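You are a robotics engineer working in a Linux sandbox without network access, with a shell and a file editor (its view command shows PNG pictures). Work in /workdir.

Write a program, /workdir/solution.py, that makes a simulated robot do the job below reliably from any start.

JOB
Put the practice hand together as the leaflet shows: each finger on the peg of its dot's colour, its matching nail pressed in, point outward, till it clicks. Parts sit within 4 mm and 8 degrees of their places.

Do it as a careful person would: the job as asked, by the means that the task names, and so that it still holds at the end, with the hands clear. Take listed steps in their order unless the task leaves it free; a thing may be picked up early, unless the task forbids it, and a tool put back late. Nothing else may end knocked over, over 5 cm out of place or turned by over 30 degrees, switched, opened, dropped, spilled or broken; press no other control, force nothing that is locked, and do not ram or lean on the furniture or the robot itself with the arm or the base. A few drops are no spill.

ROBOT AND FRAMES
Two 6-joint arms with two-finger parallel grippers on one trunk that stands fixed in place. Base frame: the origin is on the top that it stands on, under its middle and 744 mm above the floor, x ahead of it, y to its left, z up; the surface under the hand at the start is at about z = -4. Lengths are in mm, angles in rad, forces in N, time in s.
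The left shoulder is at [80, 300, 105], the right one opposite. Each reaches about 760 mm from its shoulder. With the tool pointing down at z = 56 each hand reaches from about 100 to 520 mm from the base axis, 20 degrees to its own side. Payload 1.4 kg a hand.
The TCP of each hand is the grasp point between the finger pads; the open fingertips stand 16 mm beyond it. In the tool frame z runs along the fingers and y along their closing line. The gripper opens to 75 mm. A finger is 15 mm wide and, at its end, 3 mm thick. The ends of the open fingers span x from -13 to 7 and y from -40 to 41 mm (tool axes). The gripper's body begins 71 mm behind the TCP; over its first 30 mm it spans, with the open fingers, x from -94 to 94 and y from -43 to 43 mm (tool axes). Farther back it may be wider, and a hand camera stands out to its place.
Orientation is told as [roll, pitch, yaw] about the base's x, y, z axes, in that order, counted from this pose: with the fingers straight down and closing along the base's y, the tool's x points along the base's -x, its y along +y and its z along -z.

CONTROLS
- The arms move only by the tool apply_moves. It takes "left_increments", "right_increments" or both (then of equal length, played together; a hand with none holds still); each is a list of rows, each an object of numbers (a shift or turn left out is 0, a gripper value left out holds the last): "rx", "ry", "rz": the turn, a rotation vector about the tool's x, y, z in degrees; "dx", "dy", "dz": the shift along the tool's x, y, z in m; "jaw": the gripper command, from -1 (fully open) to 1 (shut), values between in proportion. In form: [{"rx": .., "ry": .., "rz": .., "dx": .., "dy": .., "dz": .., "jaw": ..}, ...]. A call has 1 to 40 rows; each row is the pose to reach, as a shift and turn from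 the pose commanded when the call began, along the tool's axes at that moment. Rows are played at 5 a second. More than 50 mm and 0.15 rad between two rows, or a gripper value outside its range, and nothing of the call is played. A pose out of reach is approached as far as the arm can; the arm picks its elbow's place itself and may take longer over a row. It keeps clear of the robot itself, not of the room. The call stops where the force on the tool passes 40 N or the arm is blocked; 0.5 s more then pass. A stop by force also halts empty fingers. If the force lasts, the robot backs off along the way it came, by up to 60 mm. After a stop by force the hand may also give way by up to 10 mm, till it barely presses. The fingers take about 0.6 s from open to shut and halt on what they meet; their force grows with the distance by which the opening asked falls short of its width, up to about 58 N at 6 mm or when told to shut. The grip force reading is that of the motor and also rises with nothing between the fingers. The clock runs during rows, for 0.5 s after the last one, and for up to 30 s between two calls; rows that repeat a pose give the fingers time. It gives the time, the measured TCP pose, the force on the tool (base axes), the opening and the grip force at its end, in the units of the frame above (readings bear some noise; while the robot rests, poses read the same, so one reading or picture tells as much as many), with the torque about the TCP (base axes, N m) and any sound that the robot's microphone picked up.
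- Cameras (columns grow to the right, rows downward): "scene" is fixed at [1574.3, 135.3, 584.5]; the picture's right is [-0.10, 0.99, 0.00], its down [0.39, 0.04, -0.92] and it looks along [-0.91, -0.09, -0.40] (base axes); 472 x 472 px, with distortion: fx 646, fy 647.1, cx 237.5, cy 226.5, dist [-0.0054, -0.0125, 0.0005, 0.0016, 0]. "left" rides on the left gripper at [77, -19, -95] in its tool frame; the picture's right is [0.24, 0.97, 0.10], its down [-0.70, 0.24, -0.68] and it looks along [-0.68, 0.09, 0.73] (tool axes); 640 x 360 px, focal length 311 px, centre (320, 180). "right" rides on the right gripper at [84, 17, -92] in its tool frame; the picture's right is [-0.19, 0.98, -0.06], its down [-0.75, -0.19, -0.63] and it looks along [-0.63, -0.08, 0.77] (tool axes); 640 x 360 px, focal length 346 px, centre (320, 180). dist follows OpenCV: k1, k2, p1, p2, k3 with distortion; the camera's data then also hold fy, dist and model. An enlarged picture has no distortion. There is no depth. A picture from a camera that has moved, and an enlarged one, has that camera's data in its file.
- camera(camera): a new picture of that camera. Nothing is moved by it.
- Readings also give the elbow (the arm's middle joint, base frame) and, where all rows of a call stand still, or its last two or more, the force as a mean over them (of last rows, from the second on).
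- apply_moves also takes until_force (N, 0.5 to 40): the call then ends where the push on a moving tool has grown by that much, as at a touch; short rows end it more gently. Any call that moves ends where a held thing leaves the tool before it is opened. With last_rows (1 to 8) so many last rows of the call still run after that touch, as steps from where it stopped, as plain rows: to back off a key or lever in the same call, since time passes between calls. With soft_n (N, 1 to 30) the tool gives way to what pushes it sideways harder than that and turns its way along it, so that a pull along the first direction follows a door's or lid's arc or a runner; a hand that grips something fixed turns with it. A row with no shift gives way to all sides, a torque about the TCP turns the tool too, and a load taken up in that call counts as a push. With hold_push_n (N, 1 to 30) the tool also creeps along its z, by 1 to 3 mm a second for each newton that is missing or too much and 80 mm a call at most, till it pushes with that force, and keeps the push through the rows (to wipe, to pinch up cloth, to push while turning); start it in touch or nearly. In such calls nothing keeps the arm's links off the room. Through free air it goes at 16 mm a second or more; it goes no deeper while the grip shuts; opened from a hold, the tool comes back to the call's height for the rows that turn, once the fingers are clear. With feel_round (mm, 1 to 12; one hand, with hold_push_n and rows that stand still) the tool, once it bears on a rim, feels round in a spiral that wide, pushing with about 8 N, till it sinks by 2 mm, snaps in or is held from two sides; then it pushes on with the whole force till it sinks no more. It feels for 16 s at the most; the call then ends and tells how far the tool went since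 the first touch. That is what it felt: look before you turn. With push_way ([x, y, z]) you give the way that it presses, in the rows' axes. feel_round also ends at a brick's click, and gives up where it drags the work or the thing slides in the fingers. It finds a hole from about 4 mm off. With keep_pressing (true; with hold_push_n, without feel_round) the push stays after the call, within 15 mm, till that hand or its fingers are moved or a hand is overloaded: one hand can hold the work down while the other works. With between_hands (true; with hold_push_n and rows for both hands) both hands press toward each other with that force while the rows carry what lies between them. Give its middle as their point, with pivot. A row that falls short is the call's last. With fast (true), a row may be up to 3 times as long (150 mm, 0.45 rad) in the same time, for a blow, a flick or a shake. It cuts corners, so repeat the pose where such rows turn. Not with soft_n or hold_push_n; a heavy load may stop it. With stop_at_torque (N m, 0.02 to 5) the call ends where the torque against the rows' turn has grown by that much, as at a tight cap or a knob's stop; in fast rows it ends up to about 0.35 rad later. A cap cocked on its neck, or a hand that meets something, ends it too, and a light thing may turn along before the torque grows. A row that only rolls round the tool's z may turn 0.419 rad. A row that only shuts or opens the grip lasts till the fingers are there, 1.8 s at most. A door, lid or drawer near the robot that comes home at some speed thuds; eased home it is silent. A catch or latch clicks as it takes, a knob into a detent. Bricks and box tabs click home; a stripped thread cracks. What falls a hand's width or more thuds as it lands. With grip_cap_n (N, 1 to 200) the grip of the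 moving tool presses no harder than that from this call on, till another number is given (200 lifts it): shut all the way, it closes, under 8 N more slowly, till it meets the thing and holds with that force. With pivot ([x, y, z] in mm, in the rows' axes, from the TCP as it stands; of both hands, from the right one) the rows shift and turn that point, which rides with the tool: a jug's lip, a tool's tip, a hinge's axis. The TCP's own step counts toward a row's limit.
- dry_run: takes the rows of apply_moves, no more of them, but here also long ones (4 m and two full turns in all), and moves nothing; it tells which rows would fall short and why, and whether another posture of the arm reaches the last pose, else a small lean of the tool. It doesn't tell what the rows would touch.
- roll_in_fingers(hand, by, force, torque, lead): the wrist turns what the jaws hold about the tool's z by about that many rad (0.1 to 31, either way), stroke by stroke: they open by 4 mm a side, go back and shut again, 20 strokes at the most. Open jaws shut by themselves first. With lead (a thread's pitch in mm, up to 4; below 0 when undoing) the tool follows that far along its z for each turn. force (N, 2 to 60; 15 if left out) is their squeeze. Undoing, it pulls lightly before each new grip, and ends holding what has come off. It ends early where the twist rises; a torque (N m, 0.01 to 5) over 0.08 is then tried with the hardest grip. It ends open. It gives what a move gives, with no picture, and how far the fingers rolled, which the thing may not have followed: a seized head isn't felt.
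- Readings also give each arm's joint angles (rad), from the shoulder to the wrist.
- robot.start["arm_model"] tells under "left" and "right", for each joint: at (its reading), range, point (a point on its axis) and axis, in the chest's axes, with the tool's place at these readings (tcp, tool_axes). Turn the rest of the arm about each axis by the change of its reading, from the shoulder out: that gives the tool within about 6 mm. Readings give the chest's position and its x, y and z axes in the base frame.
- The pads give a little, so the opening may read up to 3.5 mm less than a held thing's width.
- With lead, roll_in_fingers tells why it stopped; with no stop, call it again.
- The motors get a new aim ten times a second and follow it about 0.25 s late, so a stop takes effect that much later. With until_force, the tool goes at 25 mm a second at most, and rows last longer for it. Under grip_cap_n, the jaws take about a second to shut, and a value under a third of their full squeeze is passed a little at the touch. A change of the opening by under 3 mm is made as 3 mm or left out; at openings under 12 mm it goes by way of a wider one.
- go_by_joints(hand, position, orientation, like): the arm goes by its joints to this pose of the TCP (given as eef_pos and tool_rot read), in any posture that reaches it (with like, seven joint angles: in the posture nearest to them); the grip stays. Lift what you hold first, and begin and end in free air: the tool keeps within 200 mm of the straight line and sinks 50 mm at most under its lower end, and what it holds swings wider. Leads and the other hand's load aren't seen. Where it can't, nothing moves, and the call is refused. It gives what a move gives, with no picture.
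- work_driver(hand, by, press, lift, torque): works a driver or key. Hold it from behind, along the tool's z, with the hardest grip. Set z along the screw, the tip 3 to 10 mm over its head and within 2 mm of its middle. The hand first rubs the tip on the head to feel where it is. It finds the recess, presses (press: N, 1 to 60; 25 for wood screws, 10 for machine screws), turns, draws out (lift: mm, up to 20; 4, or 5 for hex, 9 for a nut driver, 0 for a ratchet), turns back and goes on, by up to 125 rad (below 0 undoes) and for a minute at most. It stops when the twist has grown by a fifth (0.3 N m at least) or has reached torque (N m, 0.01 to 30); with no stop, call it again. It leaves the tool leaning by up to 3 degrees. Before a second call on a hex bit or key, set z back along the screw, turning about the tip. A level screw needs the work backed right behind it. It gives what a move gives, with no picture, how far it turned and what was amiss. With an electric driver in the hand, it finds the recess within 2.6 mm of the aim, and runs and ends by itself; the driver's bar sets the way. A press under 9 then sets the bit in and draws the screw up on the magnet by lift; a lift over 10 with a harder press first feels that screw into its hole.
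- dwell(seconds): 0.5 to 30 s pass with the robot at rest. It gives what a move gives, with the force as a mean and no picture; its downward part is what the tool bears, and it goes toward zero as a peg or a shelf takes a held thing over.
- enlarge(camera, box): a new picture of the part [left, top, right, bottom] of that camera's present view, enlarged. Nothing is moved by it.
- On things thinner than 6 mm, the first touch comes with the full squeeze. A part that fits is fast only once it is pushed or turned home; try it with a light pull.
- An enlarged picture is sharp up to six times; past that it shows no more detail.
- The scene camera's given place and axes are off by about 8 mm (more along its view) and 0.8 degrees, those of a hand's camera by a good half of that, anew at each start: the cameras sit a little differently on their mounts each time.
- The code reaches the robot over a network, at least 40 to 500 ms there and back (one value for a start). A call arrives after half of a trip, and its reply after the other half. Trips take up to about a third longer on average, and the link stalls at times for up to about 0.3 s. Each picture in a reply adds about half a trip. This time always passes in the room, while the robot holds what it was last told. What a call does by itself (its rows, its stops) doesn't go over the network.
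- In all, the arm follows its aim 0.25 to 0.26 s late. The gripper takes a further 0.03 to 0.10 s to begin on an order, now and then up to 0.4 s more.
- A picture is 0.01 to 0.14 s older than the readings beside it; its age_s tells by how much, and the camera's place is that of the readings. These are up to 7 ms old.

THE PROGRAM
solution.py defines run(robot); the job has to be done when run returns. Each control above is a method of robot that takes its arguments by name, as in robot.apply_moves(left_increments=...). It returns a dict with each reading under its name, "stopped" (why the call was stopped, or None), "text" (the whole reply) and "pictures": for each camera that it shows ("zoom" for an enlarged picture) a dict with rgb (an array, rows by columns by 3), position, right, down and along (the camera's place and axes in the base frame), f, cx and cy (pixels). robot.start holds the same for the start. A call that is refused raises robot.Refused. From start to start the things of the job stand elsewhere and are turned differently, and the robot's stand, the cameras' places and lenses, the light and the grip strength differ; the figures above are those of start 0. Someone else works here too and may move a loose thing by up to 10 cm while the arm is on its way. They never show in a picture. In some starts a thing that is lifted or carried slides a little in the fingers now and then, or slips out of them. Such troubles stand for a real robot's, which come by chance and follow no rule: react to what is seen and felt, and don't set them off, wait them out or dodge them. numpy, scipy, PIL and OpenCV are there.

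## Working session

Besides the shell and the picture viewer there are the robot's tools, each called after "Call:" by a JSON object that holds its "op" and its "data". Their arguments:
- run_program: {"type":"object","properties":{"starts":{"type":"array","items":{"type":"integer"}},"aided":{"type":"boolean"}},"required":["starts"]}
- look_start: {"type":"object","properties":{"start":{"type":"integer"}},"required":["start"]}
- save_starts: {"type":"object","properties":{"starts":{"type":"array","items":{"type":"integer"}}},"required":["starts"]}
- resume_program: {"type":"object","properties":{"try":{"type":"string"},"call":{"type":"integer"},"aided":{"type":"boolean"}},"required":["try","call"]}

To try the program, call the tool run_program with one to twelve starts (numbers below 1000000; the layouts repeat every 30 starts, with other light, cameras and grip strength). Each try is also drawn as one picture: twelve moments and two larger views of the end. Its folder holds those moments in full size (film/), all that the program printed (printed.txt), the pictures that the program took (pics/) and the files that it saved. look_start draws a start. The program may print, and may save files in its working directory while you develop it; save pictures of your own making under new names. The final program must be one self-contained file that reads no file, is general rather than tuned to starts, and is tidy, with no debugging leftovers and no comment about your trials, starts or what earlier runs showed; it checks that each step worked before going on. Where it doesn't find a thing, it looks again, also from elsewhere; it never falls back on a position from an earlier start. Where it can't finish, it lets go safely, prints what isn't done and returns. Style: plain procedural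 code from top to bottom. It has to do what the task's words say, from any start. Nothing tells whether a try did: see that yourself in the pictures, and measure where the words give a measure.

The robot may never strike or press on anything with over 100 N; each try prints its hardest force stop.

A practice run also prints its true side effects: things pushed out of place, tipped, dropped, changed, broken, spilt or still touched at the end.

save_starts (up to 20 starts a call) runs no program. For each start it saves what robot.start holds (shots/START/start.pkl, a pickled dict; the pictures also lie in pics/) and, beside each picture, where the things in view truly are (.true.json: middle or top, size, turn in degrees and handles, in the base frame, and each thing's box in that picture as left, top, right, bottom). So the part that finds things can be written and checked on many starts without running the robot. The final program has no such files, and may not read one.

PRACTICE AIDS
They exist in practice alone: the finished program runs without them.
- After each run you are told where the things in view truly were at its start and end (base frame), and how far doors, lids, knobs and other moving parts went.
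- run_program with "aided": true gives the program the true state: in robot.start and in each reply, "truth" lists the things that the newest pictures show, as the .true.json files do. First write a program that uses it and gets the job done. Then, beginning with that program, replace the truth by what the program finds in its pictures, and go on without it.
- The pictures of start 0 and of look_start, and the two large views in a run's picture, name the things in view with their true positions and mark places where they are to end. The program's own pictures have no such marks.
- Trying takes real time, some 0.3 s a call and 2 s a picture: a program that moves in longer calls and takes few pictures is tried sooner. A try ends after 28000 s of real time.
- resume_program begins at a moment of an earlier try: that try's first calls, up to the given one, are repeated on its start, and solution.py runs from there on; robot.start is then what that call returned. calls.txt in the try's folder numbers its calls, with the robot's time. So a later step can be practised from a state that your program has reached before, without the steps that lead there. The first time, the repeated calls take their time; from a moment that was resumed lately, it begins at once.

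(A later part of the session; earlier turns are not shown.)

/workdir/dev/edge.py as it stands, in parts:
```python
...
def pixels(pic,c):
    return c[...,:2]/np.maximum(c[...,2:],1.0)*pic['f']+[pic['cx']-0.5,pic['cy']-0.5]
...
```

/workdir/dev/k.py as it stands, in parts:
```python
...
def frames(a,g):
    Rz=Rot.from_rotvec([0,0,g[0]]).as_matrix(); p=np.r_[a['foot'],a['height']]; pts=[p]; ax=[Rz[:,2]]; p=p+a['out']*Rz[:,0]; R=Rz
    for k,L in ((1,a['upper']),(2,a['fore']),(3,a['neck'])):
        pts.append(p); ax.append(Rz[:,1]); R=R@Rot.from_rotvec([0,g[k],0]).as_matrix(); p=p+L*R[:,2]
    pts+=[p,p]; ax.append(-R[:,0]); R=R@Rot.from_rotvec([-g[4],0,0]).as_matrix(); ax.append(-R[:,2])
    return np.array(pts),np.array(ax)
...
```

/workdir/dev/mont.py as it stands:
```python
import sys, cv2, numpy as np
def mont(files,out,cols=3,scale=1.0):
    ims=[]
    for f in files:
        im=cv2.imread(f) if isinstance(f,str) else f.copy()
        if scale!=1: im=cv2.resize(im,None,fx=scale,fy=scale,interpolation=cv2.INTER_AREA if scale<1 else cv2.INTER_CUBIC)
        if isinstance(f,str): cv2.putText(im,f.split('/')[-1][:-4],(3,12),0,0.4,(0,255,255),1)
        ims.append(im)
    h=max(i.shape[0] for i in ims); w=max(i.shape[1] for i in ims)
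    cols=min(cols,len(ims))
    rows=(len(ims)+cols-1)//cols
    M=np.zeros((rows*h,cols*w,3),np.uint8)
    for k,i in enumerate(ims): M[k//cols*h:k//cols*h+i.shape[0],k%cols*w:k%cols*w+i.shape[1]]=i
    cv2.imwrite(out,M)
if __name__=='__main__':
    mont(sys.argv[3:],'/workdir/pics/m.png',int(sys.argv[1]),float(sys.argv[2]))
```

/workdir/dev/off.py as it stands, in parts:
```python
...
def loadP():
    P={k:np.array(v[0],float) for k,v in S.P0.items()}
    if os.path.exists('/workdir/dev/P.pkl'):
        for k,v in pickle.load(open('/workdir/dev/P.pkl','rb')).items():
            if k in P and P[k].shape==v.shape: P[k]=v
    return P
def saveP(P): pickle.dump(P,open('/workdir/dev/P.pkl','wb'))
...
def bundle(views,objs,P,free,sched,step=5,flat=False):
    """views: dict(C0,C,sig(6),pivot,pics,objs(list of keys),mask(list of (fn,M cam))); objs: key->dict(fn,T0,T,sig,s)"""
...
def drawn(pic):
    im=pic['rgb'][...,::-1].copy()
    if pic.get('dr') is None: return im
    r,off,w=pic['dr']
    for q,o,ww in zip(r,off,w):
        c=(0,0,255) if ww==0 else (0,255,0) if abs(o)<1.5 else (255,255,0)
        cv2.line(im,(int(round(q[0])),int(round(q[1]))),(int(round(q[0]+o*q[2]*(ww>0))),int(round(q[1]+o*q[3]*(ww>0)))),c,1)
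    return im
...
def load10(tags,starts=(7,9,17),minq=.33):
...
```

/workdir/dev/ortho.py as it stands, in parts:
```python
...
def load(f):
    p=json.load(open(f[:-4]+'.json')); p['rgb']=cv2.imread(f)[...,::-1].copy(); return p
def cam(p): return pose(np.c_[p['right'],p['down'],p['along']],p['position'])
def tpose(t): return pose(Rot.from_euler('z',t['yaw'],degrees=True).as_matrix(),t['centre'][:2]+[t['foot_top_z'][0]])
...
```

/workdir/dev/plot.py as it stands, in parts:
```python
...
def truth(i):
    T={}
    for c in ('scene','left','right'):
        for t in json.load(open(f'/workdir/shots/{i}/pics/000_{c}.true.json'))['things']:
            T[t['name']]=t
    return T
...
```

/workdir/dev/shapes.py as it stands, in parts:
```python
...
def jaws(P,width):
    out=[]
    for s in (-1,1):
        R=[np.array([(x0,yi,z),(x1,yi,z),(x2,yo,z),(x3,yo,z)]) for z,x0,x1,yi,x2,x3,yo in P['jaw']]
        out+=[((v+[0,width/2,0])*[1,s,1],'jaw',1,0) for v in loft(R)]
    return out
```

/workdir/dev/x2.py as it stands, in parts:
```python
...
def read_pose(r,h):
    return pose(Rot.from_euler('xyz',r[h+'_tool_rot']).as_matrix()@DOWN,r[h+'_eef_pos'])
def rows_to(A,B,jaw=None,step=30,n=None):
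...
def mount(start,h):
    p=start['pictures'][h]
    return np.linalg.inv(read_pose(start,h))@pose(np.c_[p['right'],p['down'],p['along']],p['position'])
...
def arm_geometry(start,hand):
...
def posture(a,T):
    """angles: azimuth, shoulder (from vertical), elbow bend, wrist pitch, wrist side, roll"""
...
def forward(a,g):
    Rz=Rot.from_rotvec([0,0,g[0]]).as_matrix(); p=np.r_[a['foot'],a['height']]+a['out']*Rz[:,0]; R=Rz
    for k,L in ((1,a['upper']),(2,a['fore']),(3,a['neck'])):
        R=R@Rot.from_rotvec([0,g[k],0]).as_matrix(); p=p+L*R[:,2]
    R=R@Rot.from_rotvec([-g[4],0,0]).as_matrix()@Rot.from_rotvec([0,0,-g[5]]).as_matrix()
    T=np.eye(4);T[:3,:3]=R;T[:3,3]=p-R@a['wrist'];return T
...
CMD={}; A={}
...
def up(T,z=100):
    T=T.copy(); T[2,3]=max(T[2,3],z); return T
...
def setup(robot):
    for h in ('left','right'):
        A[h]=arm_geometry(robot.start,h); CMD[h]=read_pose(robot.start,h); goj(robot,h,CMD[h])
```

View /workdir/pics/m.png

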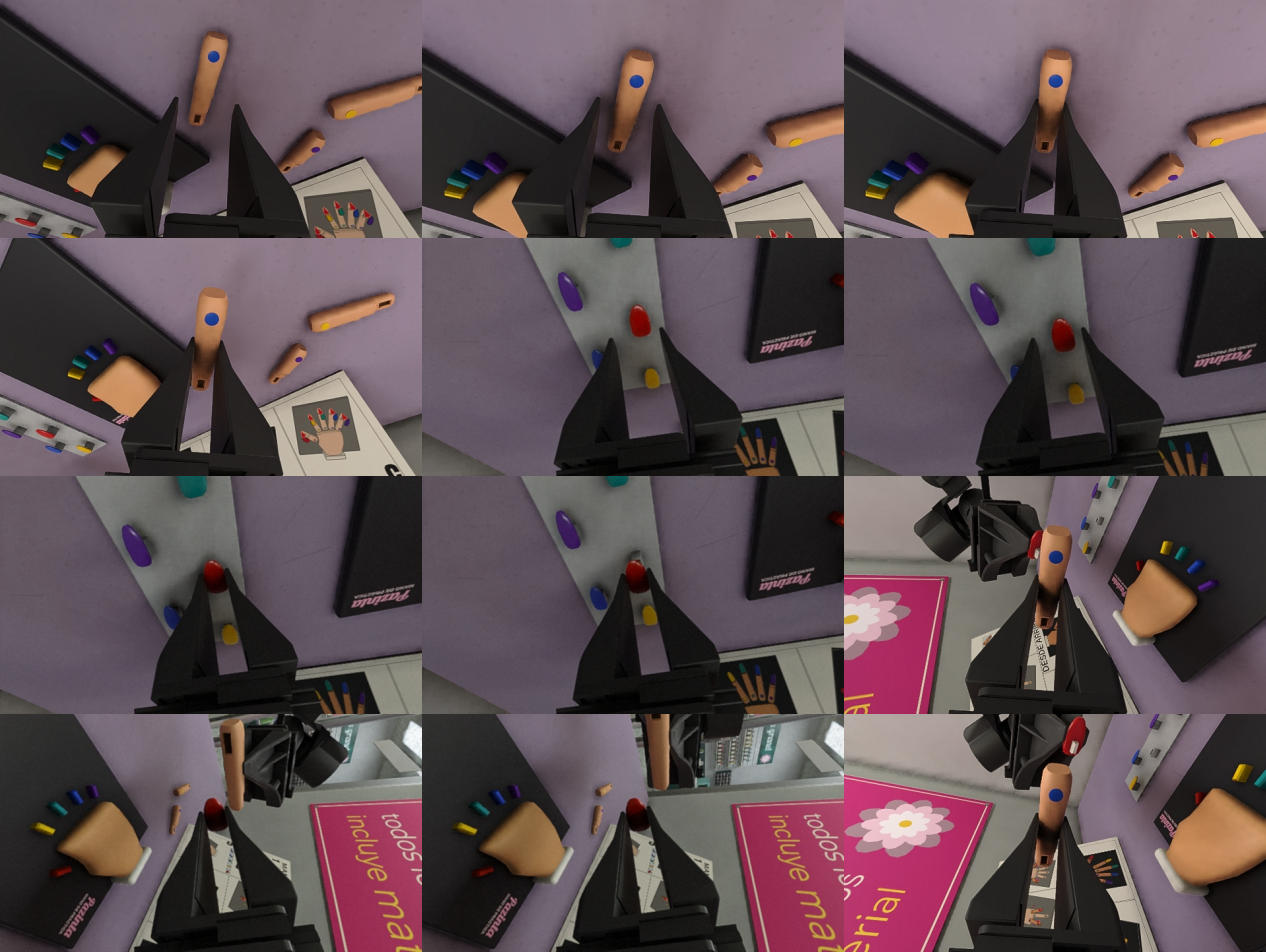

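```bash
cd /workdir && cat > dev/t.py <<'E'
from off import *
P=loadP()
V=[];O={}
def jo(w):
    w=round(w,1)
    if w not in O: O[w]=dict(fn=lambda P:S.jaws(P,w),T=np.eye(4),T0=np.eye(4),sig=[1e-3]*3+[1e-5]*3,s=1)
    return [w]
for st in (7,9,17,11):
    L=[e for e in pickle.load(open(f'runs/010_start{st}/log.pkl','rb')) if e['tag']=='jaw']
    for h in ('left','right'):
        E=[e for e in L if e['h']==h]; M=np.linalg.inv(read_pose(E[0]['r'],h))@cam(E[0]['pics'][0])
        print([e['r'][h+'_grip_width'] for e in E])
        for e,w in zip(E,(75,40,18,0)):
            for p in e['pics']: p['objs']=jo(w)
        V.append(dict(C=M.copy(),C0=M,sig=[4]*3+[.005]*3,pivot=np.zeros(3),pics=[p for e in E for p in e['pics']],objs=[],key=(st,h)))
for st in range(40):
    s=pickle.load(open(f'shots/{st}/start.pkl','rb'))
    for h in ('left','right'):
        M=mount(s,h); V.append(dict(C=M.copy(),C0=M,sig=[4]*3+[.005]*3,pivot=np.zeros(3),pics=[s['pictures'][h]],objs=jo(75),key=(st,h)))
full={id(v):v['pics'] for v in V}
for v in V: v['pics']=v['pics'][::2]
sd=bundle(V,O,P,['jaw'],[30,30,25,25,20,20,15,15,12,10,8,8,6,6,4,4,3,3,2],step=8)
for v in V: v['pics']=full[id(v)]
sd=bundle(V,O,P,['jaw'],[4,4,3,3,2,2,1,1],step=6)
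print(P['jaw'],sd['jaw'],sep='\n'); saveP(P)
D=np.array([np.r_[(np.linalg.inv(v['C0'])@v['C'])[:3,3],np.degrees(Rot.from_matrix((np.linalg.inv(v['C0'])@v['C'])[:3,:3]).as_rotvec()),np.median(abs(v['res']))] for v in V])
print(D[:8],D.mean(0),D.std(0),sep='\n')
mont([drawn(V[i]['pics'][j]) for i,j in ((4,0),(4,1),(4,4),(4,5),(5,2),(5,7))],'pics/m.png',2,1)
E
time python3 dev/t.py
```

```text
[75.0, 40.0, 18.0, 0.0]
[75.0, 40.0, 18.0, 0.0]
[75.0, 40.0, 17.9, 0.0]
[75.0, 40.0, 17.9, 0.0]
[75.2, 40.0, 18.0, 0.0]
[75.2, 40.0, 18.0, 0.0]
[75.0, 40.1, 18.1, 0.0]
[75.0, 40.1, 18.1, 0.0]
reach 2 n 12133 med mm 0.055 p90 0.259
reach 1 n 20291 med mm 0.049 p90 0.206
[[ 16.    -4.71   3.22   0.56  -7.     5.19   2.19]
 [ 14.42  -6.15   5.56  -0.06  -7.99   5.66   3.  ]
 [-12.07 -29.56  10.55   0.75 -15.     5.73   7.68]
 [-27.26 -43.42   7.73   1.9  -30.     6.07  13.7 ]
 [-54.17 -68.34  10.32   3.43 -40.     5.82  25.18]
 [-66.1  -75.   -20.28   4.78 -75.    -2.08  29.83]]
[[ 0.01  1.81  1.45  0.14  3.    0.45  0.14]
 [ 0.3   0.42  0.41  0.02  3.    0.41  0.04]
 [ 0.32  0.44  0.47  0.02  6.    0.41  0.05]
 [ 0.37  0.5   3.81  0.06 15.    0.42  0.12]
 [ 0.33  0.65  3.89  0.06 15.    0.43  0.11]
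 [ 0.35 15.    9.99  0.93 15.    0.61  0.32]]
[[ 1.88  0.99 -6.45 -0.27 -0.27 -0.08  0.06]
 [-1.02 -0.83 -0.44 -0.21  0.34 -0.08  0.04]
 [ 2.   -0.1   8.06 -0.14 -0.18  0.1   0.04]
 [ 0.75 -2.9   1.23  0.04 -0.09  0.16  0.04]
 [ 3.16  1.92  5.94  0.21 -0.08  0.15  0.05]
 [ 7.26 -0.88 -3.6  -0.18  0.01 -0.5   0.05]
 [ 1.38 -1.26  4.41  0.22 -0.26  0.02  0.05]
 [ 2.03  1.09 -6.95  0.03 -0.05  0.18  0.04]]
[ 1.54 -0.41  0.69  0.01  0.   -0.01  0.05]
[2.91 2.6  5.26 0.13 0.11 0.19 0.01]
real	0m16.541s
user	0m16.336s
sys	0m0.600s
```

View /workdir/pics/m.png

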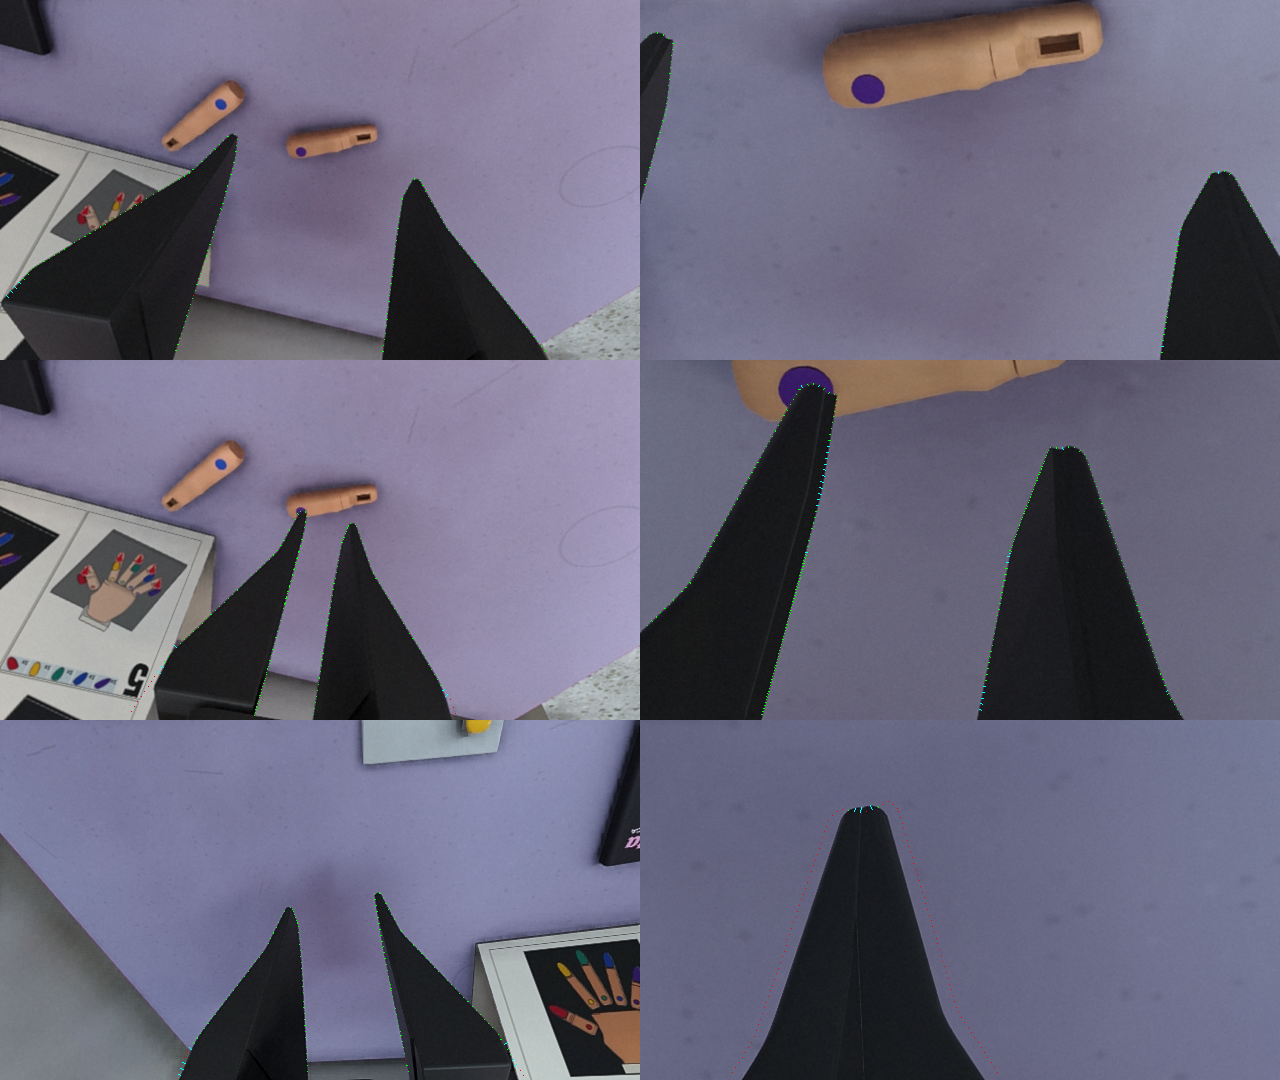

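```bash
cd /workdir
cat dev/x2.py > solution.py; cat >> solution.py <<'E'
def run(robot):
    setup(robot); rng=np.random.default_rng(0); out=[]
    g0={h:posture(A[h],CMD[h])[0] for h in A}; u=np.array([1,1,1,3,3,3])*.001
    def go(d,tag):
        T={h:forward(A[h],g0[h]+d[h]) for h in A}
        r=robot.apply_moves(**{h+'_increments':rows_to(CMD[h],T[h],n=1) for h in A}); CMD.update(T)
        out.append((tag,{h:(g0[h]+d[h],posture(A[h],read_pose(r,h))[0],r[h+'_joint angles'],r[h+'_eef_pos'],r[h+'_wrist_force'],r[h+'_wrist_torque']) for h in A}))
    for k in list(range(0,30))+list(range(30,-30,-1))+list(range(-30,20)): go({h:u*k for h in A},'ramp')
    d={h:u*19 for h in A}
    for k in range(120):
        d={h:.6*d[h]+u*rng.normal(size=6)*10 for h in A}; go(d,'rand')
        if k<10: go(d,'rest')
    pickle.dump(out,open('log.pkl','wb'))
E
```

```text
(no output)
```

Call:
{"op": "run_program", "data": {"starts": [9,17], "aided": true}}

```text
start 9: the program ran to its end; ended at 323 s after 272 calls; force stops 0; side effects: none; picture: runs/011_start9/film.png
truly, at the start (base frame, mm): practice hand board middle [315.0, -22.0, 24.0], turned -5.0 degrees; practice thumb middle [68.0, 86.0, 7.0], turned 168.0 degrees; practice index finger middle [344.0, 202.0, 7.0], turned 157.0 degrees; practice middle finger middle [97.0, -10.0, 7.0], turned -27.0 degrees; practice ring finger middle [247.0, 265.0, 7.0], turned -150.0 degrees; practice little finger middle [427.0, 303.0, 7.0], turned -43.0 degrees; red false nail middle [310.0, -235.0, 16.0], turned -71.0 degrees; yellow false nail middle [382.0, -211.0, 16.0], turned -71.0 degrees; teal false nail middle [238.0, -260.0, 16.0], turned -71.0 degrees; blue false nail middle [362.0,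 -270.0, 16.0], turned -71.0 degrees; purple false nail middle [290.0, -294.0, 16.0], turned -71.0 degrees; nail holder middle [323.0, -257.0, 7.0], turned -71.0 degrees; leaflet middle [584.0, -56.0, 140.0], turned -92.0 degrees
truly, at the end (base frame, mm): practice hand board middle [315.0, -22.0, 24.0], turned -5.0 degrees; practice thumb middle [68.0, 86.0, 7.0], turned 168.0 degrees; practice index finger middle [344.0, 202.0, 7.0], turned 157.0 degrees; practice middle finger middle [97.0, -10.0, 7.0], turned -27.0 degrees; practice ring finger middle [247.0, 265.0, 7.0], turned -150.0 degrees; practice little finger middle [427.0, 303.0, 7.0], turned -43.0 degrees; red false nail middle [310.0, -235.0, 16.0], turned -71.0 degrees; yellow false nail middle [382.0, -211.0, 16.0], turned -71.0 degrees; teal false nail middle [238.0, -260.0, 16.0], turned -71.0 degrees; blue false nail middle [362.0, -270.0, 16.0], turned -71.0 degrees; purple false nail middle [290.0, -294.0, 16.0], turned -71.0 degrees; nail holder middle [323.0, -257.0, 7.0], turned -71.0 degrees; leaflet middle [584.0, -56.0, 140.0], turned -92.0 degrees

start 17: the program ran to its end; ended at 219 s after 272 calls; force stops 0; side effects: none; picture: runs/011_start17/film.png
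truly, at the start (base frame, mm): practice hand board middle [338.0, -8.0, 23.0], turned -87.0 degrees; practice thumb middle [192.0, 369.0, 7.0], turned -56.0 degrees; practice index finger middle [276.0, 274.0, 7.0], turned -105.0 degrees; practice middle finger middle [263.0, 173.0, 7.0], turned -86.0 degrees; practice ring finger middle [456.0, 205.0, 7.0], turned 55.0 degrees; practice little finger middle [436.0, 305.0, 7.0], turned -150.0 degrees; red false nail middle [259.0, -199.0, 14.0], turned -95.0 degrees; yellow false nail middle [329.0, -205.0, 14.0], turned -95.0 degrees; teal false nail middle [190.0, -192.0, 14.0], turned -95.0 degrees; blue false nail middle [290.0, -247.0, 14.0], turned -95.0 degrees; purple false nail middle [221.0, -240.0, 14.0], turned -95.0 degrees; nail holder middle [262.0, -221.0, 6.0], turned -95.0 degrees; leaflet middle [613.0, 24.0, 125.0], turned -87.0 degrees
truly, at the end (base frame, mm): practice hand board middle [338.0, -8.0, 23.0], turned -87.0 degrees; practice thumb middle [192.0, 369.0, 7.0], turned -56.0 degrees; practice index finger middle [276.0, 274.0, 7.0], turned -105.0 degrees; practice middle finger middle [263.0, 173.0, 7.0], turned -86.0 degrees; practice ring finger middle [456.0, 205.0, 7.0], turned 55.0 degrees; practice little finger middle [436.0, 305.0, 7.0], turned -150.0 degrees; red false nail middle [259.0, -199.0, 14.0], turned -95.0 degrees; yellow false nail middle [329.0, -205.0, 14.0], turned -95.0 degrees; teal false nail middle [190.0, -192.0, 14.0], turned -95.0 degrees; blue false nail middle [290.0, -247.0, 14.0], turned -95.0 degrees; purple false nail middle [221.0, -240.0, 14.0], turned -95.0 degrees; nail holder middle [262.0, -221.0, 6.0], turned -95.0 degrees; leaflet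 middle [613.0, 24.0, 125.0], turned -87.0 degrees
```

```bash
cd /workdir && cat > dev/pl.py <<'E'
import cv2, numpy as np
from mont import mont
COLS=[(200,0,0),(0,0,220),(0,150,0),(0,140,200),(160,0,160),(90,90,90)]
def plot(series,title='',line=True,W=400,H=280):
    im=np.full((H,W,3),255,np.uint8); X=np.concatenate([np.ravel(s[0]) for s in series]); Y=np.concatenate([np.ravel(s[1]) for s in series])
    x0,x1,y0,y1=X.min(),X.max()+1e-9,Y.min(),Y.max()+1e-9
    f=lambda x,y:(int(35+(x-x0)/(x1-x0)*(W-45)),int(H-20-(y-y0)/(y1-y0)*(H-40)))
    cv2.line(im,f(x0,0),f(x1,0),(200,200,200)); cv2.line(im,f(0,y0),f(0,y1),(200,200,200))
    for (x,y),c in zip(series,COLS*9):
        p=[f(a,b) for a,b in zip(x,y)]
        if line: cv2.polylines(im,[np.array(p)],False,c)
        for q in p: cv2.circle(im,q,1,c,-1)
    for t,p in ((title,(60,12)),('%.3g'%y1,(0,24)),('%.3g'%y0,(0,H-22)),('%.3g'%x0,(30,H-5)),('%.3g'%x1,(W-45,H-5))): cv2.putText(im,t,p,0,.4,(0,0,0))
    return im
E
cat > dev/t.py <<'E'
from off import *
from pl import plot
ims=[];i2=[]
D={st:pickle.load(open(f'runs/011_start{st}/log.pkl','rb')) for st in (9,17)}
for j in range(6):
    S1=[];S2=[]
    for st in D:
        for h in ('left','right'):
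            c=np.array([x[h][0][j] for t,x in D[st]])*1e3; q=np.array([x[h][1][j] for t,x in D[st]])*1e3; t=np.array([t for t,x in D[st]])
            m=t=='ramp'; S1.append((c[m]-c[0],q[m]-c[0]))
            m=np.flatnonzero(t=='rand'); S2.append((c[m]-q[m-1],c[m]-q[m]))
    ims.append(plot(S1,f'j{j} q vs cmd')); i2.append(plot(S2,f'j{j} err after vs err before',False))
mont(ims+i2,'pics/m.png',3,1)
E
python3 dev/t.py
```

```text
(no output)
```

View /workdir/pics/m.png

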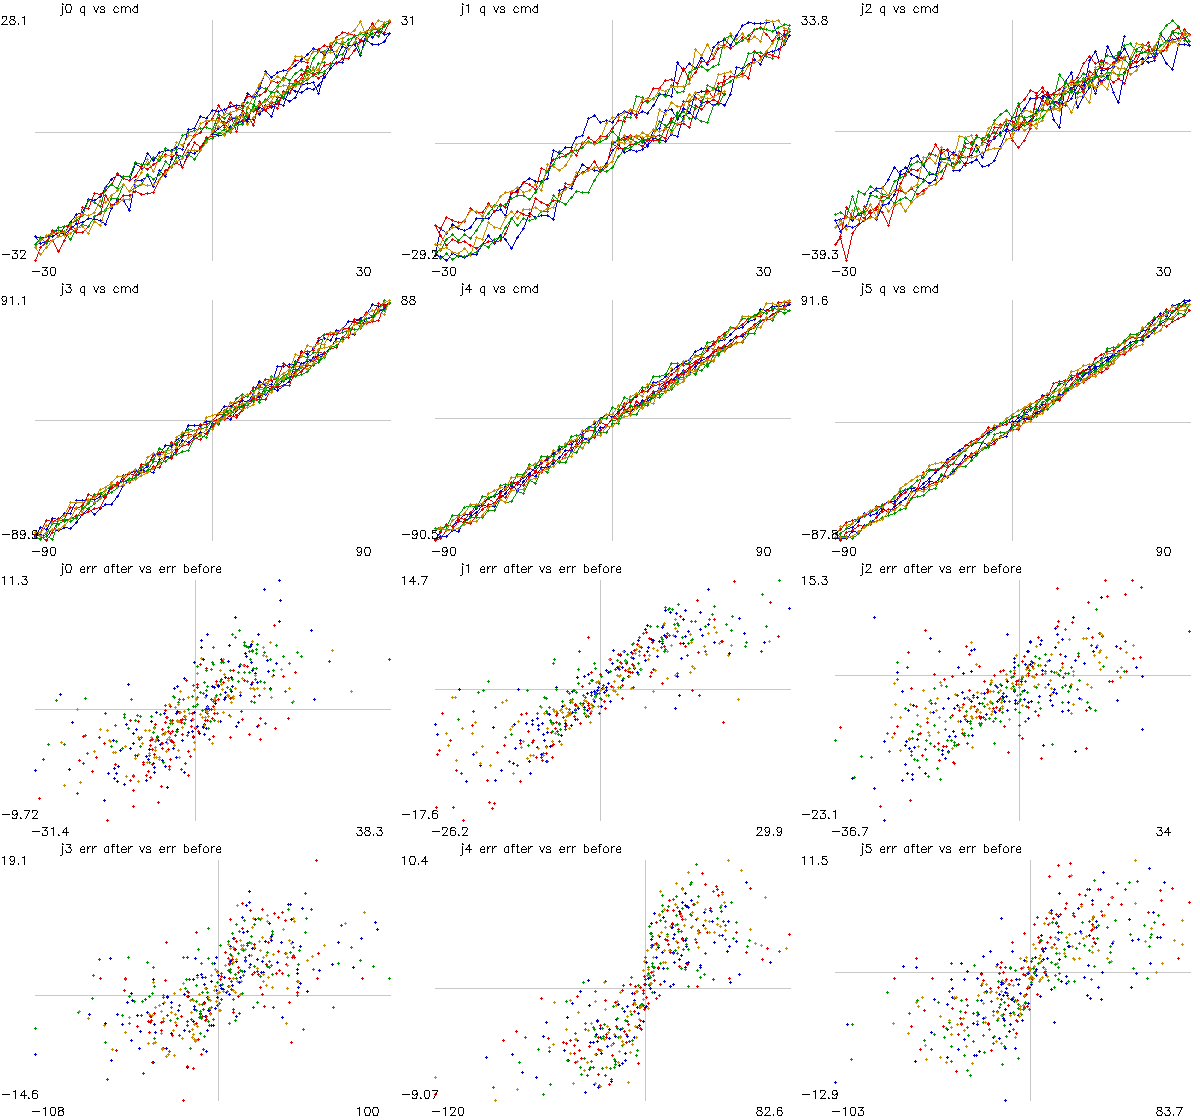

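```bash
cd /workdir && cat > dev/t.py <<'E'
from off import *
D=pickle.load(open(f'runs/011_start17/log.pkl','rb')); c0=D[0][1]['left'][0]; q0=np.array(D[0][1]['left'][2])
for t,x in D[:44]+D[140:148]:
    x=x['left']; print(t,((x[0]-c0)*1e3).round(0)[[0,3]],((x[1]-c0)*1e3).round(1),((x[2]-q0)*1e3)[[0,1,3,4,5,6]].round(0),x[3],x[4])
E
python3 dev/t.py
```

```text
ramp [0. 0.] [ 0.1  0.  -0.  -0.  -2.  -2.1] [0. 0. 0. 0. 0. 0.] [395.2, 296.1, 116.4] [-0.1, -0.4, -0.6]
ramp [1. 3.] [-0.5  1.4  4.5 -0.9 -1.  -2.5] [ 2.  0.  9. -4.  2.  2.] [394.4, 296.1, 115.0] [-3.6, 0.4, -1.7]
ramp [2. 6.] [0.5 0.8 4.2 4.  4.7 6.5] [0. 0. 7. 1. 7. 9.] [393.3, 297.0, 115.5] [3.4, -0.1, 1.6]
ramp [3. 9.] [-0.2  1.2  4.5  5.5  9.5 12.2] [ 0.  0.  7.  3. 10. 14.] [392.9, 297.3, 115.4] [-2.7, -0.2, -1.3]
ramp [ 4. 12.] [ 2.   0.4  6.  10.6  7.5 10. ] [-2.  0.  7. 10. 10. 14.] [391.3, 297.8, 115.6] [-1.8, -0.7, -0.1]
ramp [ 5. 15.] [ 2.   0.5  6.4 10.4 11.3 15. ] [-2.  0.  9.  8. 12. 18.] [391.3, 298.2, 115.5] [1.2, -0.1, 0.8]
ramp [ 6. 18.] [ 4.1  1.1  6.3 13.8 11.1 16.9] [-5.  0.  9. 12. 12. 18.] [390.5, 298.8, 115.5] [0.4, -0.7, -0.6]
ramp [ 7. 21.] [ 6.5  2.1  9.7 18.6 17.8 19.4] [-5.  2. 10. 17. 19. 23.] [388.6, 300.6, 114.8] [-0.4, -0.3, 0.1]
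ramp [ 8. 24.] [ 6.5  0.4 17.1 13.9 17.8 19.4] [-7.  2. 17. 14. 19. 23.] [388.0, 300.6, 113.6] [3.9, -0.2, 2.1]
ramp [ 9. 27.] [ 8.2  4.6 14.7 23.2 19.2 23.7] [-7.  5. 16. 22. 21. 26.] [386.4, 301.2, 113.3] [-1.3, -0.7, 0.1]
ramp [10. 30.] [ 7.3  5.3 14.2 23.2 23.9 27.7] [-7.  5. 16. 21. 26. 30.] [386.5, 301.5, 113.2] [0.3, -0.3, 0.6]
ramp [11. 33.] [ 8.   7.7 15.2 32.1 30.2 31.9] [-7.  7. 17. 31. 33. 35.] [384.2, 302.6, 112.8] [-1.5, -0.6, -1.0]
ramp [12. 36.] [ 8.8  6.2 17.4 29.5 30.3 31.1] [-9.  5. 19. 29. 31. 33.] [384.3, 302.9, 112.7] [1.4, 0.0, 1.0]
ramp [13. 39.] [12.1  9.7 16.3 38.3 32.6 34.7] [-12.   9.  19.  35.  35.  37.] [382.5, 304.2, 112.4] [-4.7, 0.2, -1.4]
ramp [14. 42.] [12.   8.8 16.8 37.  36.3 38.9] [-12.   9.  21.  33.  36.  40.] [382.7, 304.6, 112.5] [0.5, -0.6, 0.9]
ramp [15. 45.] [12.3  9.5 16.8 40.3 35.9 41.5] [-12.   9.  19.  38.  36.  44.] [381.9, 304.5, 112.5] [0.2, -0.8, -0.1]
ramp [16. 48.] [13.2 14.6 16.1 46.4 41.1 44.6] [-12.  14.  17.  45.  43.  47.] [380.7, 305.5, 111.5] [1.3, -0.4, 0.7]
ramp [17. 51.] [14.1 13.8 19.5 46.  42.8 46.6] [-12.  14.  21.  43.  45.  49.] [380.0, 306.0, 111.1] [4.2, 0.7, 2.0]
ramp [18. 54.] [14.7 14.2 24.1 46.6 49.  51.1] [-14.  14.  26.  45.  50.  54.] [378.8, 307.0, 110.2] [2.3, -0.1, 0.9]
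ramp [19. 57.] [15.1 14.9 26.1 48.  50.4 54.6] [-14.  14.  30.  45.  52.  56.] [378.0, 307.2, 109.7] [2.3, -0.4, 1.2]
ramp [20. 60.] [16.8 15.6 26.6 55.2 53.5 57.9] [-16.  16.  28.  56.  54.  61.] [376.2, 308.1, 109.9] [2.0, 0.3, 1.1]
ramp [21. 63.] [19.2 16.9 24.2 56.7 56.2 60.4] [-17.  16.  28.  54.  59.  65.] [376.4, 309.2, 110.1] [0.0, -0.7, -0.3]
ramp [22. 66.] [19.5 18.3 23.9 61.8 56.4 63.1] [-19.  16.  28.  59.  57.  67.] [375.3, 309.2, 110.1] [-0.3, 0.8, 0.7]
ramp [23. 69.] [22.2 22.7 23.9 68.2 63.  68.3] [-21.  23.  26.  66.  66.  70.] [373.8, 310.9, 109.3] [-2.2, -0.2, -1.2]
ramp [24. 72.] [23.9 22.8 23.4 68.7 63.  68.6] [-23.  21.  26.  66.  64.  70.] [373.8, 311.4, 109.4] [0.2, -0.4, 1.4]
ramp [25. 75.] [19.7 22.8 26.1 69.2 72.8 75.8] [-19.  23.  28.  66.  75.  79.] [373.1, 311.4, 109.0] [0.6, 0.1, 1.3]
ramp [26. 78.] [22.9 21.9 27.4 75.1 74.  77.5] [-23.  23.  28.  75.  75.  81.] [371.4, 312.5, 109.5] [-1.3, -0.2, -1.3]
ramp [27. 81.] [25.6 21.5 30.5 75.3 72.9 76.7] [-26.  21.  33.  73.  75.  79.] [370.6, 313.2, 109.1] [4.2, -0.4, 1.2]
ramp [28. 84.] [25.7 26.1 29.7 83.5 80.2 81.5] [-26.  26.  30.  84.  82.  84.] [368.9, 314.2, 108.6] [-1.7, -1.0, -0.5]
ramp [29. 87.] [26.4 25.9 29.9 83.4 78.3 80.8] [-26.  26.  31.  82.  80.  84.] [368.9, 314.1, 108.6] [0.7, -0.4, 0.3]
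ramp [30. 90.] [27.6 29.6 27.4 89.  80.4 88.4] [-28.  28.  30.  87.  82.  89.] [368.2, 314.5, 108.4] [-5.7, -0.4, -1.6]
ramp [29. 87.] [26.8 29.9 27.7 90.5 81.3 88.2] [-28.  29.  31.  89.  84.  89.] [367.8, 314.4, 108.4] [-4.4, -1.3, -2.1]
ramp [28. 84.] [23.9 29.1 31.8 83.  80.8 87.2] [-23.  28.  35.  80.  82.  91.] [368.6, 313.5, 107.3] [-5.1, -1.5, -0.9]
ramp [27. 81.] [24.6 28.1 33.8 78.6 81.9 82.6] [-24.  28.  35.  78.  84.  86.] [369.1, 314.1, 106.9] [0.6, -0.7, 0.2]
ramp [26. 78.] [24.2 28.8 32.  77.5 78.  83. ] [-23.  28.  35.  77.  80.  86.] [369.8, 313.3, 106.9] [-4.9, 0.3, -2.3]
ramp [25. 75.] [24.6 28.8 29.9 75.2 79.2 77.7] [-24.  28.  31.  73.  80.  81.] [370.8, 313.9, 107.1] [-2.2, 0.3, -2.4]
ramp [24. 72.] [24.  28.8 24.5 72.4 76.8 78.4] [-24.  28.  28.  70.  78.  81.] [372.7, 313.3, 107.8] [5.4, 0.7, 2.0]
ramp [23. 69.] [23.1 27.2 25.7 68.2 73.7 74.3] [-23.  28.  26.  66.  75.  77.] [373.4, 312.7, 107.7] [4.3, -0.2, 1.4]
ramp [22. 66.] [22.  25.8 26.4 66.6 74.6 69.5] [-21.  26.  26.  66.  77.  74.] [373.6, 312.7, 107.9] [-1.8, -0.1, -0.6]
ramp [21. 63.] [22.4 25.  25.  64.9 67.3 66.1] [-21.  24.  26.  63.  70.  68.] [374.3, 311.8, 108.2] [0.6, 0.4, -0.4]
ramp [20. 60.] [20.5 27.1 21.2 66.7 67.3 66. ] [-19.  26.  24.  64.  70.  68.] [374.8, 311.2, 108.4] [-1.0, -0.4, -1.1]
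ramp [19. 57.] [20.1 26.5 17.5 65.2 61.3 61.4] [-21.  24.  21.  61.  63.  63.] [376.0, 310.3, 109.1] [-1.4, -0.1, -0.6]
ramp [18. 54.] [20.2 19.8 17.  51.8 57.2 56.5] [-19.  19.  19.  50.  59.  60.] [379.2, 309.9, 110.2] [3.0, 0.1, 0.2]
ramp [17. 51.] [18.6 19.3 17.7 51.5 57.3 56.2] [-17.  19.  19.  50.  59.  60.] [379.1, 309.4, 110.2] [0.2, -0.1, 1.0]
rand [13. 37.] [13.7 13.4 20.5 40.3 23.8 49.1] [-12.  14.  21.  40.  26.  51.] [381.1, 302.6, 110.6] [-2.7, 0.3, -1.0]
rest [13. 37.] [13.  13.9 19.4 41.  25.9 47.7] [-12.  12.  21.  40.  28.  51.] [381.2, 302.8, 110.7] [-1.5, 0.3, -0.4]
rand [-16.   0.] [-12.6   7.2   8.3   0.5   1.   24.6] [12.  7. 10. -2.  3. 26.] [393.2, 291.2, 112.5] [0.5, -0.1, -1.5]
rest [-16.   0.] [-12.    7.7   8.1   1.1  -0.1  25. ] [12.  7. 10.  0.  3. 26.] [393.1, 291.2, 112.4] [-1.1, 0.7, -1.0]
rand [ -0. -27.] [ -0.9   4.6  -4.1 -23.9 -10.8  16.9] [  2.   3.  -2. -25.  -9.  19.] [401.9, 293.4, 114.7] [-3.2, -0.3, -2.2]
rest [ -0. -27.] [ -1.4   5.5  -5.8 -23.  -10.8  15.4] [  2.   3.  -2. -26.  -9.  19.] [402.1, 293.3, 114.8] [-0.3, -0.7, -0.6]
rand [-7. 28.] [ -6.    1.2   4.7  17.5 -41.5  51. ] [  7.   0.   7.  15. -40.  53.] [389.9, 285.2, 116.3] [4.1, -0.3, 1.0]
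rest [-7. 28.] [ -5.2   1.3   5.3  18.7 -41.7  52.2] [  5.   0.   7.  17. -40.  54.] [389.5, 285.4, 116.2] [1.9, -1.7, 0.5]
```

```bash
cd /workdir && cat > dev/t.py <<'E'
from k import *
for st in (9,17):
  D=pickle.load(open(f'runs/011_start{st}/log.pkl','rb')); s=pickle.load(open(f'shots/{st}/start.pkl','rb'))
  for h in ('left','right'):
    a=arm_geometry(s,h); E=[];Tq=[]
    for t,x in D:
        c,q,_,p,F,M=x[h]; pt,ax=frames(a,q)
        Tq.append((np.cross(np.array(p)-pt,F)/1000*ax).sum(1)+ax@M); E.append(c-q)
    E=np.array(E);Tq=np.array(Tq)
    print(st,h,np.array([np.polyfit(E[:,j],Tq[:,j],1)[0] for j in range(6)]),np.array([np.corrcoef(E[:,j],Tq[:,j])[0,1] for j in range(6)]),Tq.std(0),E.mean(0)*1e3)
for st in (7,9,17):
  s=pickle.load(open(f'shots/{st}/start.pkl','rb'))
  for h in ('left','right'):
    a=arm_geometry(s,h); E=np.array([posture(a,k['cmd'])[0]-posture(a,k['T'])[0] for k in K if k['key'][0]==st and k['h']==h])*1e3
    print(st,h,np.median(E,0),E.std(0))
print(a, s['arm_model']['left'])
E
python3 dev/t.py
```

```text
9 left [-17.37 -13.19  -7.81 -12.27  -9.59  -1.67] [-0.31 -0.22 -0.05 -0.1  -0.35 -0.16] [0.21 0.35 0.86 0.63 0.11 0.04] [ 0.27  0.17 -2.08  1.53  0.17 -0.17]
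9 right [-16.08  -7.53 -11.06 -17.31  -8.18  -3.29] [-0.24 -0.11 -0.07 -0.15 -0.3  -0.33] [0.2  0.38 0.85 0.61 0.1  0.05] [-0.54 -0.78 -1.99  1.59  0.31  0.94]
17 left [-22.03 -11.66 -30.18 -25.59  -7.04  -2.27] [-0.31 -0.16 -0.16 -0.19 -0.39 -0.26] [0.19 0.34 0.8  0.58 0.1  0.04] [ 0.57  1.6  -3.74  2.09  0.66 -0.26]
17 right [-23.05 -11.51 -26.01 -19.91  -7.63  -3.57] [-0.28 -0.14 -0.11 -0.15 -0.37 -0.37] [0.2  0.38 0.89 0.64 0.1  0.04] [-0.21 -0.59 -1.5   0.99  0.7   0.06]
7 left [-0.18  4.21  5.16 -5.54 -1.92  1.95] [2.56 3.45 5.08 4.24 5.35 3.41]
7 right [-0.06  3.92  5.11 -4.71  1.04  2.24] [2.72 4.38 5.04 3.66 4.35 3.51]
9 left [-2.04  4.14  5.1  -6.23  1.07  1.55] [3.91 4.96 7.22 5.51 4.78 4.04]
9 right [-0.06  3.05  4.49 -5.97  1.26  1.72] [3.52 3.69 5.02 4.54 4.59 4.89]
17 left [-0.27  4.28  4.48 -4.31 -0.19  2.85] [2.48 3.02 3.95 3.78 4.88 3.98]
17 right [ 0.14  3.85  5.7  -6.06  0.53  3.14] [2.54 2.59 2.73 2.95 5.25 3.73]
{'foot': array([  60., -300.]), 'out': np.float64(20.00099997500125), 'height': np.float64(104.9), 'upper': np.float64(264.0554676578389), 'fore': np.float64(252.22690181659848), 'neck': np.float64(73.96865697930404), 'wrist': array([ -44.  ,    0.05, -166.29]), 'sign': array([ 1.,  1.,  1.,  1., -1., -1.]), 'zero': array([ 0.  , -0.  , -0.24,  0.24,  1.57, -0.  ]), 'range': array([[-2.58,  3.02],
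       [-1.54,  2.06],
       [-0.2 ,  2.81],
       [-1.3 ,  1.78],
       [-1.54,  1.54],
       [-2.06,  2.06]])} {'at': [0.00646, 0.44, 0.0, 1.32296, 1.39958, 1.56451, 0.00611], 'range': [[-2.58309, 3.01942], [-1.53589, 2.05949], [0.0, 0.0], [0.03491, 3.05433], [-1.53589, 1.53589], [0.03491, 3.10669], [-2.05949, 2.05949]], 'point': [[60.0, 300.0, -40.9], [80.0, 299.8, 0.0], [80.0, 299.8, 0.0], [192.5, 299.1, 238.9], [444.4, 297.5, 251.0], [482.3, 297.3, 176.1], [442.1, 297.3, 141.7]], 'axis': [[0.0, 0.0, -1.0], [0.0065, 1.0, 0.0], [0.0, 0.0, 0.0], [0.0065, 1.0, 0.0], [0.0065, 1.0, 0.0], [0.9998, -0.0065, -0.0211], [0.0212, 0.0061, 0.9998]], 'slides': [False, False, False, False, False, False, False], 'tcp': [395.3, 296.5, 11.6], 'tool_axes': [[-0.9998, 0.0004, 0.0212], [0.0003, 1.0, -0.0061], [-0.0212, -0.0061, -0.9998]]}
```

```bash
cd /workdir
cat > dev/t.py <<'E'
from off import *
V,O=load10(['nail','board','finger','thumb'],minq=.5)
ims=[]
for st in (7,9,17):
    t=truth(st)['leaflet']; T=tpose(t); w,d,h=t['size']; print(t)
    sc=[]
    for v in V:
        if v['key'][0]!=st: continue
        M=np.linalg.inv(v['C'])@T; p=v['pics'][0]
        B=np.array([(x*w/2,y*d/2,z*h) for x in(-1,1) for y in(-1,1) for z in(0,1)]); c=B@M[:3,:3].T+M[:3,3]; uv=pixels(p,c)
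        n=((c[:,2]>50)&(uv[:,0]>0)&(uv[:,0]<640)&(uv[:,1]>0)&(uv[:,1]<360)).sum()
        im=p['rgb'][...,::-1].copy()
        for i in range(8):
            for j in range(i):
                if bin(i^j).count('1')==1 and min(c[i,2],c[j,2])>20: cv2.line(im,uv[i].astype(int),uv[j].astype(int),(0,255,0) if not (i&2 or j&2) else (0,0,255))
        sc.append((n,abs(np.linalg.inv(M)[0,3]),im))
    ims.append(max(sc,key=lambda x:x[0])[2]); ims.append(max([x for x in sc if x[0]>=4],key=lambda x:x[1])[2])
mont(ims,'pics/m.png',2,1)
print([tuple(np.round(np.array(truth(i)['leaflet']['size'])/truth(i)['leaflet']['size'][0]*420).tolist()+[truth(i)['leaflet']['size'][0]]) for i in range(0,30,3)])
E
python3 dev/t.py
```

```text
{'name': 'leaflet', 'centre': [619.0, 14.0, 123.0], 'size': [417.0, 191.0, 263.0], 'yaw': -97.0, 'tilt': 0, 'foot_top_z': [-8.0, 255.0], 'box': [459, 167, 640, 360]}
{'name': 'leaflet', 'centre': [584.0, -56.0, 140.0], 'size': [454.0, 208.0, 287.0], 'yaw': -92.0, 'tilt': 0, 'foot_top_z': [-3.0, 284.0], 'box': [377, 116, 640, 360]}
{'name': 'leaflet', 'centre': [613.0, 24.0, 125.0], 'size': [404.0, 185.0, 255.0], 'yaw': -87.0, 'tilt': 0, 'foot_top_z': [-3.0, 253.0], 'box': [475, 203, 640, 360]}Traceback (most recent call last):
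  File "/workdir/dev/t.py", line 19, in <module>
    print([tuple(np.round(np.array(truth(i)['leaflet']['size'])/truth(i)['leaflet']['size'][0]*420).tolist()+[truth(i)['leaflet']['size'][0]]) for i in range(0,30,3)])
                                   ~~~~~~~~^^^^^^^^^^^
KeyError: 'leaflet'
```

View /workdir/pics/m.png

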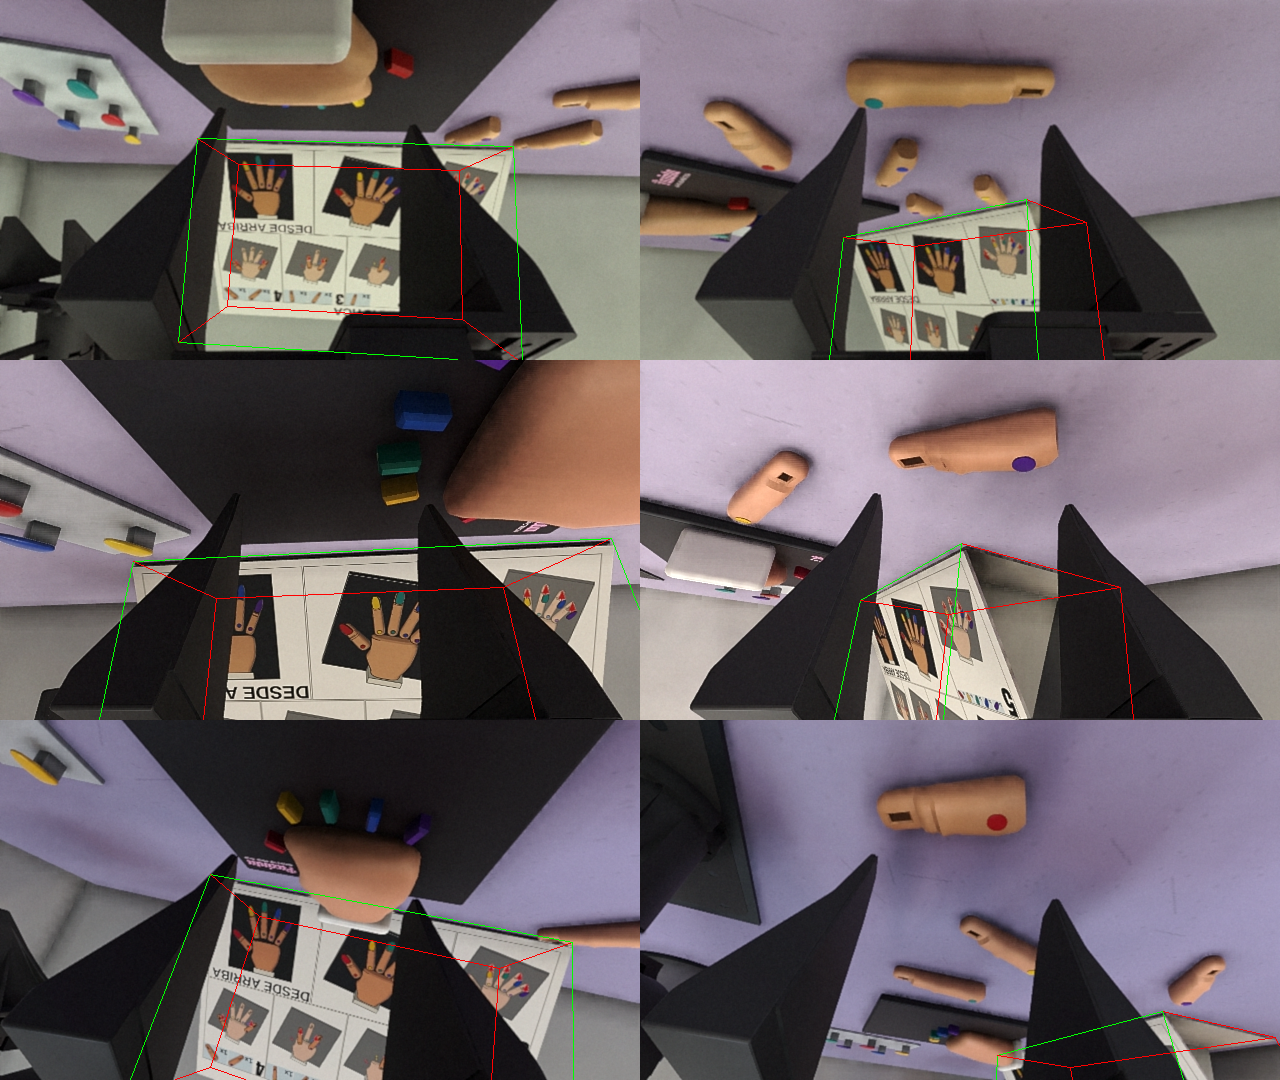

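```bash
cd /workdir && cat > dev/t.py <<'E'
from off import *
P=loadP()
V,O=load10(['nail','board','finger','thumb'],minq=.5)
ims=[]
import warnings; warnings.simplefilter('ignore')
for st in (7,9,17):
    t=truth(st)['leaflet']; T=tpose(t); k=t['size'][0]/420
    best=None
    for lean,y0 in [(l,y) for l in (18,20,22,25) for y in (-96,-92,-88)]+[(0,0)]:
        res=2.5 if lean else .66
        if not lean: _,lean,y0=best; print(best)
        X,Z=np.meshgrid(np.arange(-215,215,res),np.arange(275,-5,-res)); G=np.stack([X,y0+Z*np.tan(np.radians(lean)),Z],-1)*k; st_=[]
        for v in V:
            if v['key'][0]!=st or v['e']['tag']!='board': continue
            M=np.linalg.inv(v['C'])@T; p=v['pics'][0]; c=G@M[:3,:3].T+M[:3,3]; uv=pixels(p,c).astype('f4')
            jm=np.zeros((360,640),np.uint8); fn,Mj=v['mask'][0]
            for x in fn(P): cv2.fillConvexPoly(jm,cv2.convexHull(pixels(p,x[0]@Mj[:3,:3].T+Mj[:3,3]).astype(np.int32)),1)
            im=p['rgb'].astype('f4'); im[cv2.dilate(jm,np.ones((25,25),np.uint8))>0]=np.nan; im[320:]=np.nan
            w=cv2.remap(im,uv,None,cv2.INTER_LINEAR,borderValue=(np.nan,)*3)
            if np.isfinite(w).mean()>.05: st_.append(w/np.nanpercentile(w,85,axis=(0,1))*220)
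        m=np.nanmedian(st_,0); e=np.nanmean(abs(np.array(st_)-m))
        if best is None or e<best[0]: best=(e,lean,y0)
    ims.append(np.nan_to_num(m).clip(0,255).astype('u1')[...,::-1])
mont(ims,'pics/m.png',2,1); pickle.dump(ims,open('dev/leaf.pkl','wb'))
E
python3 dev/t.py
```

```text
(np.float32(7.7284985), 25, -92)
(np.float32(7.745353), 25, -96)
(np.float32(11.582999), 25, -92)
```

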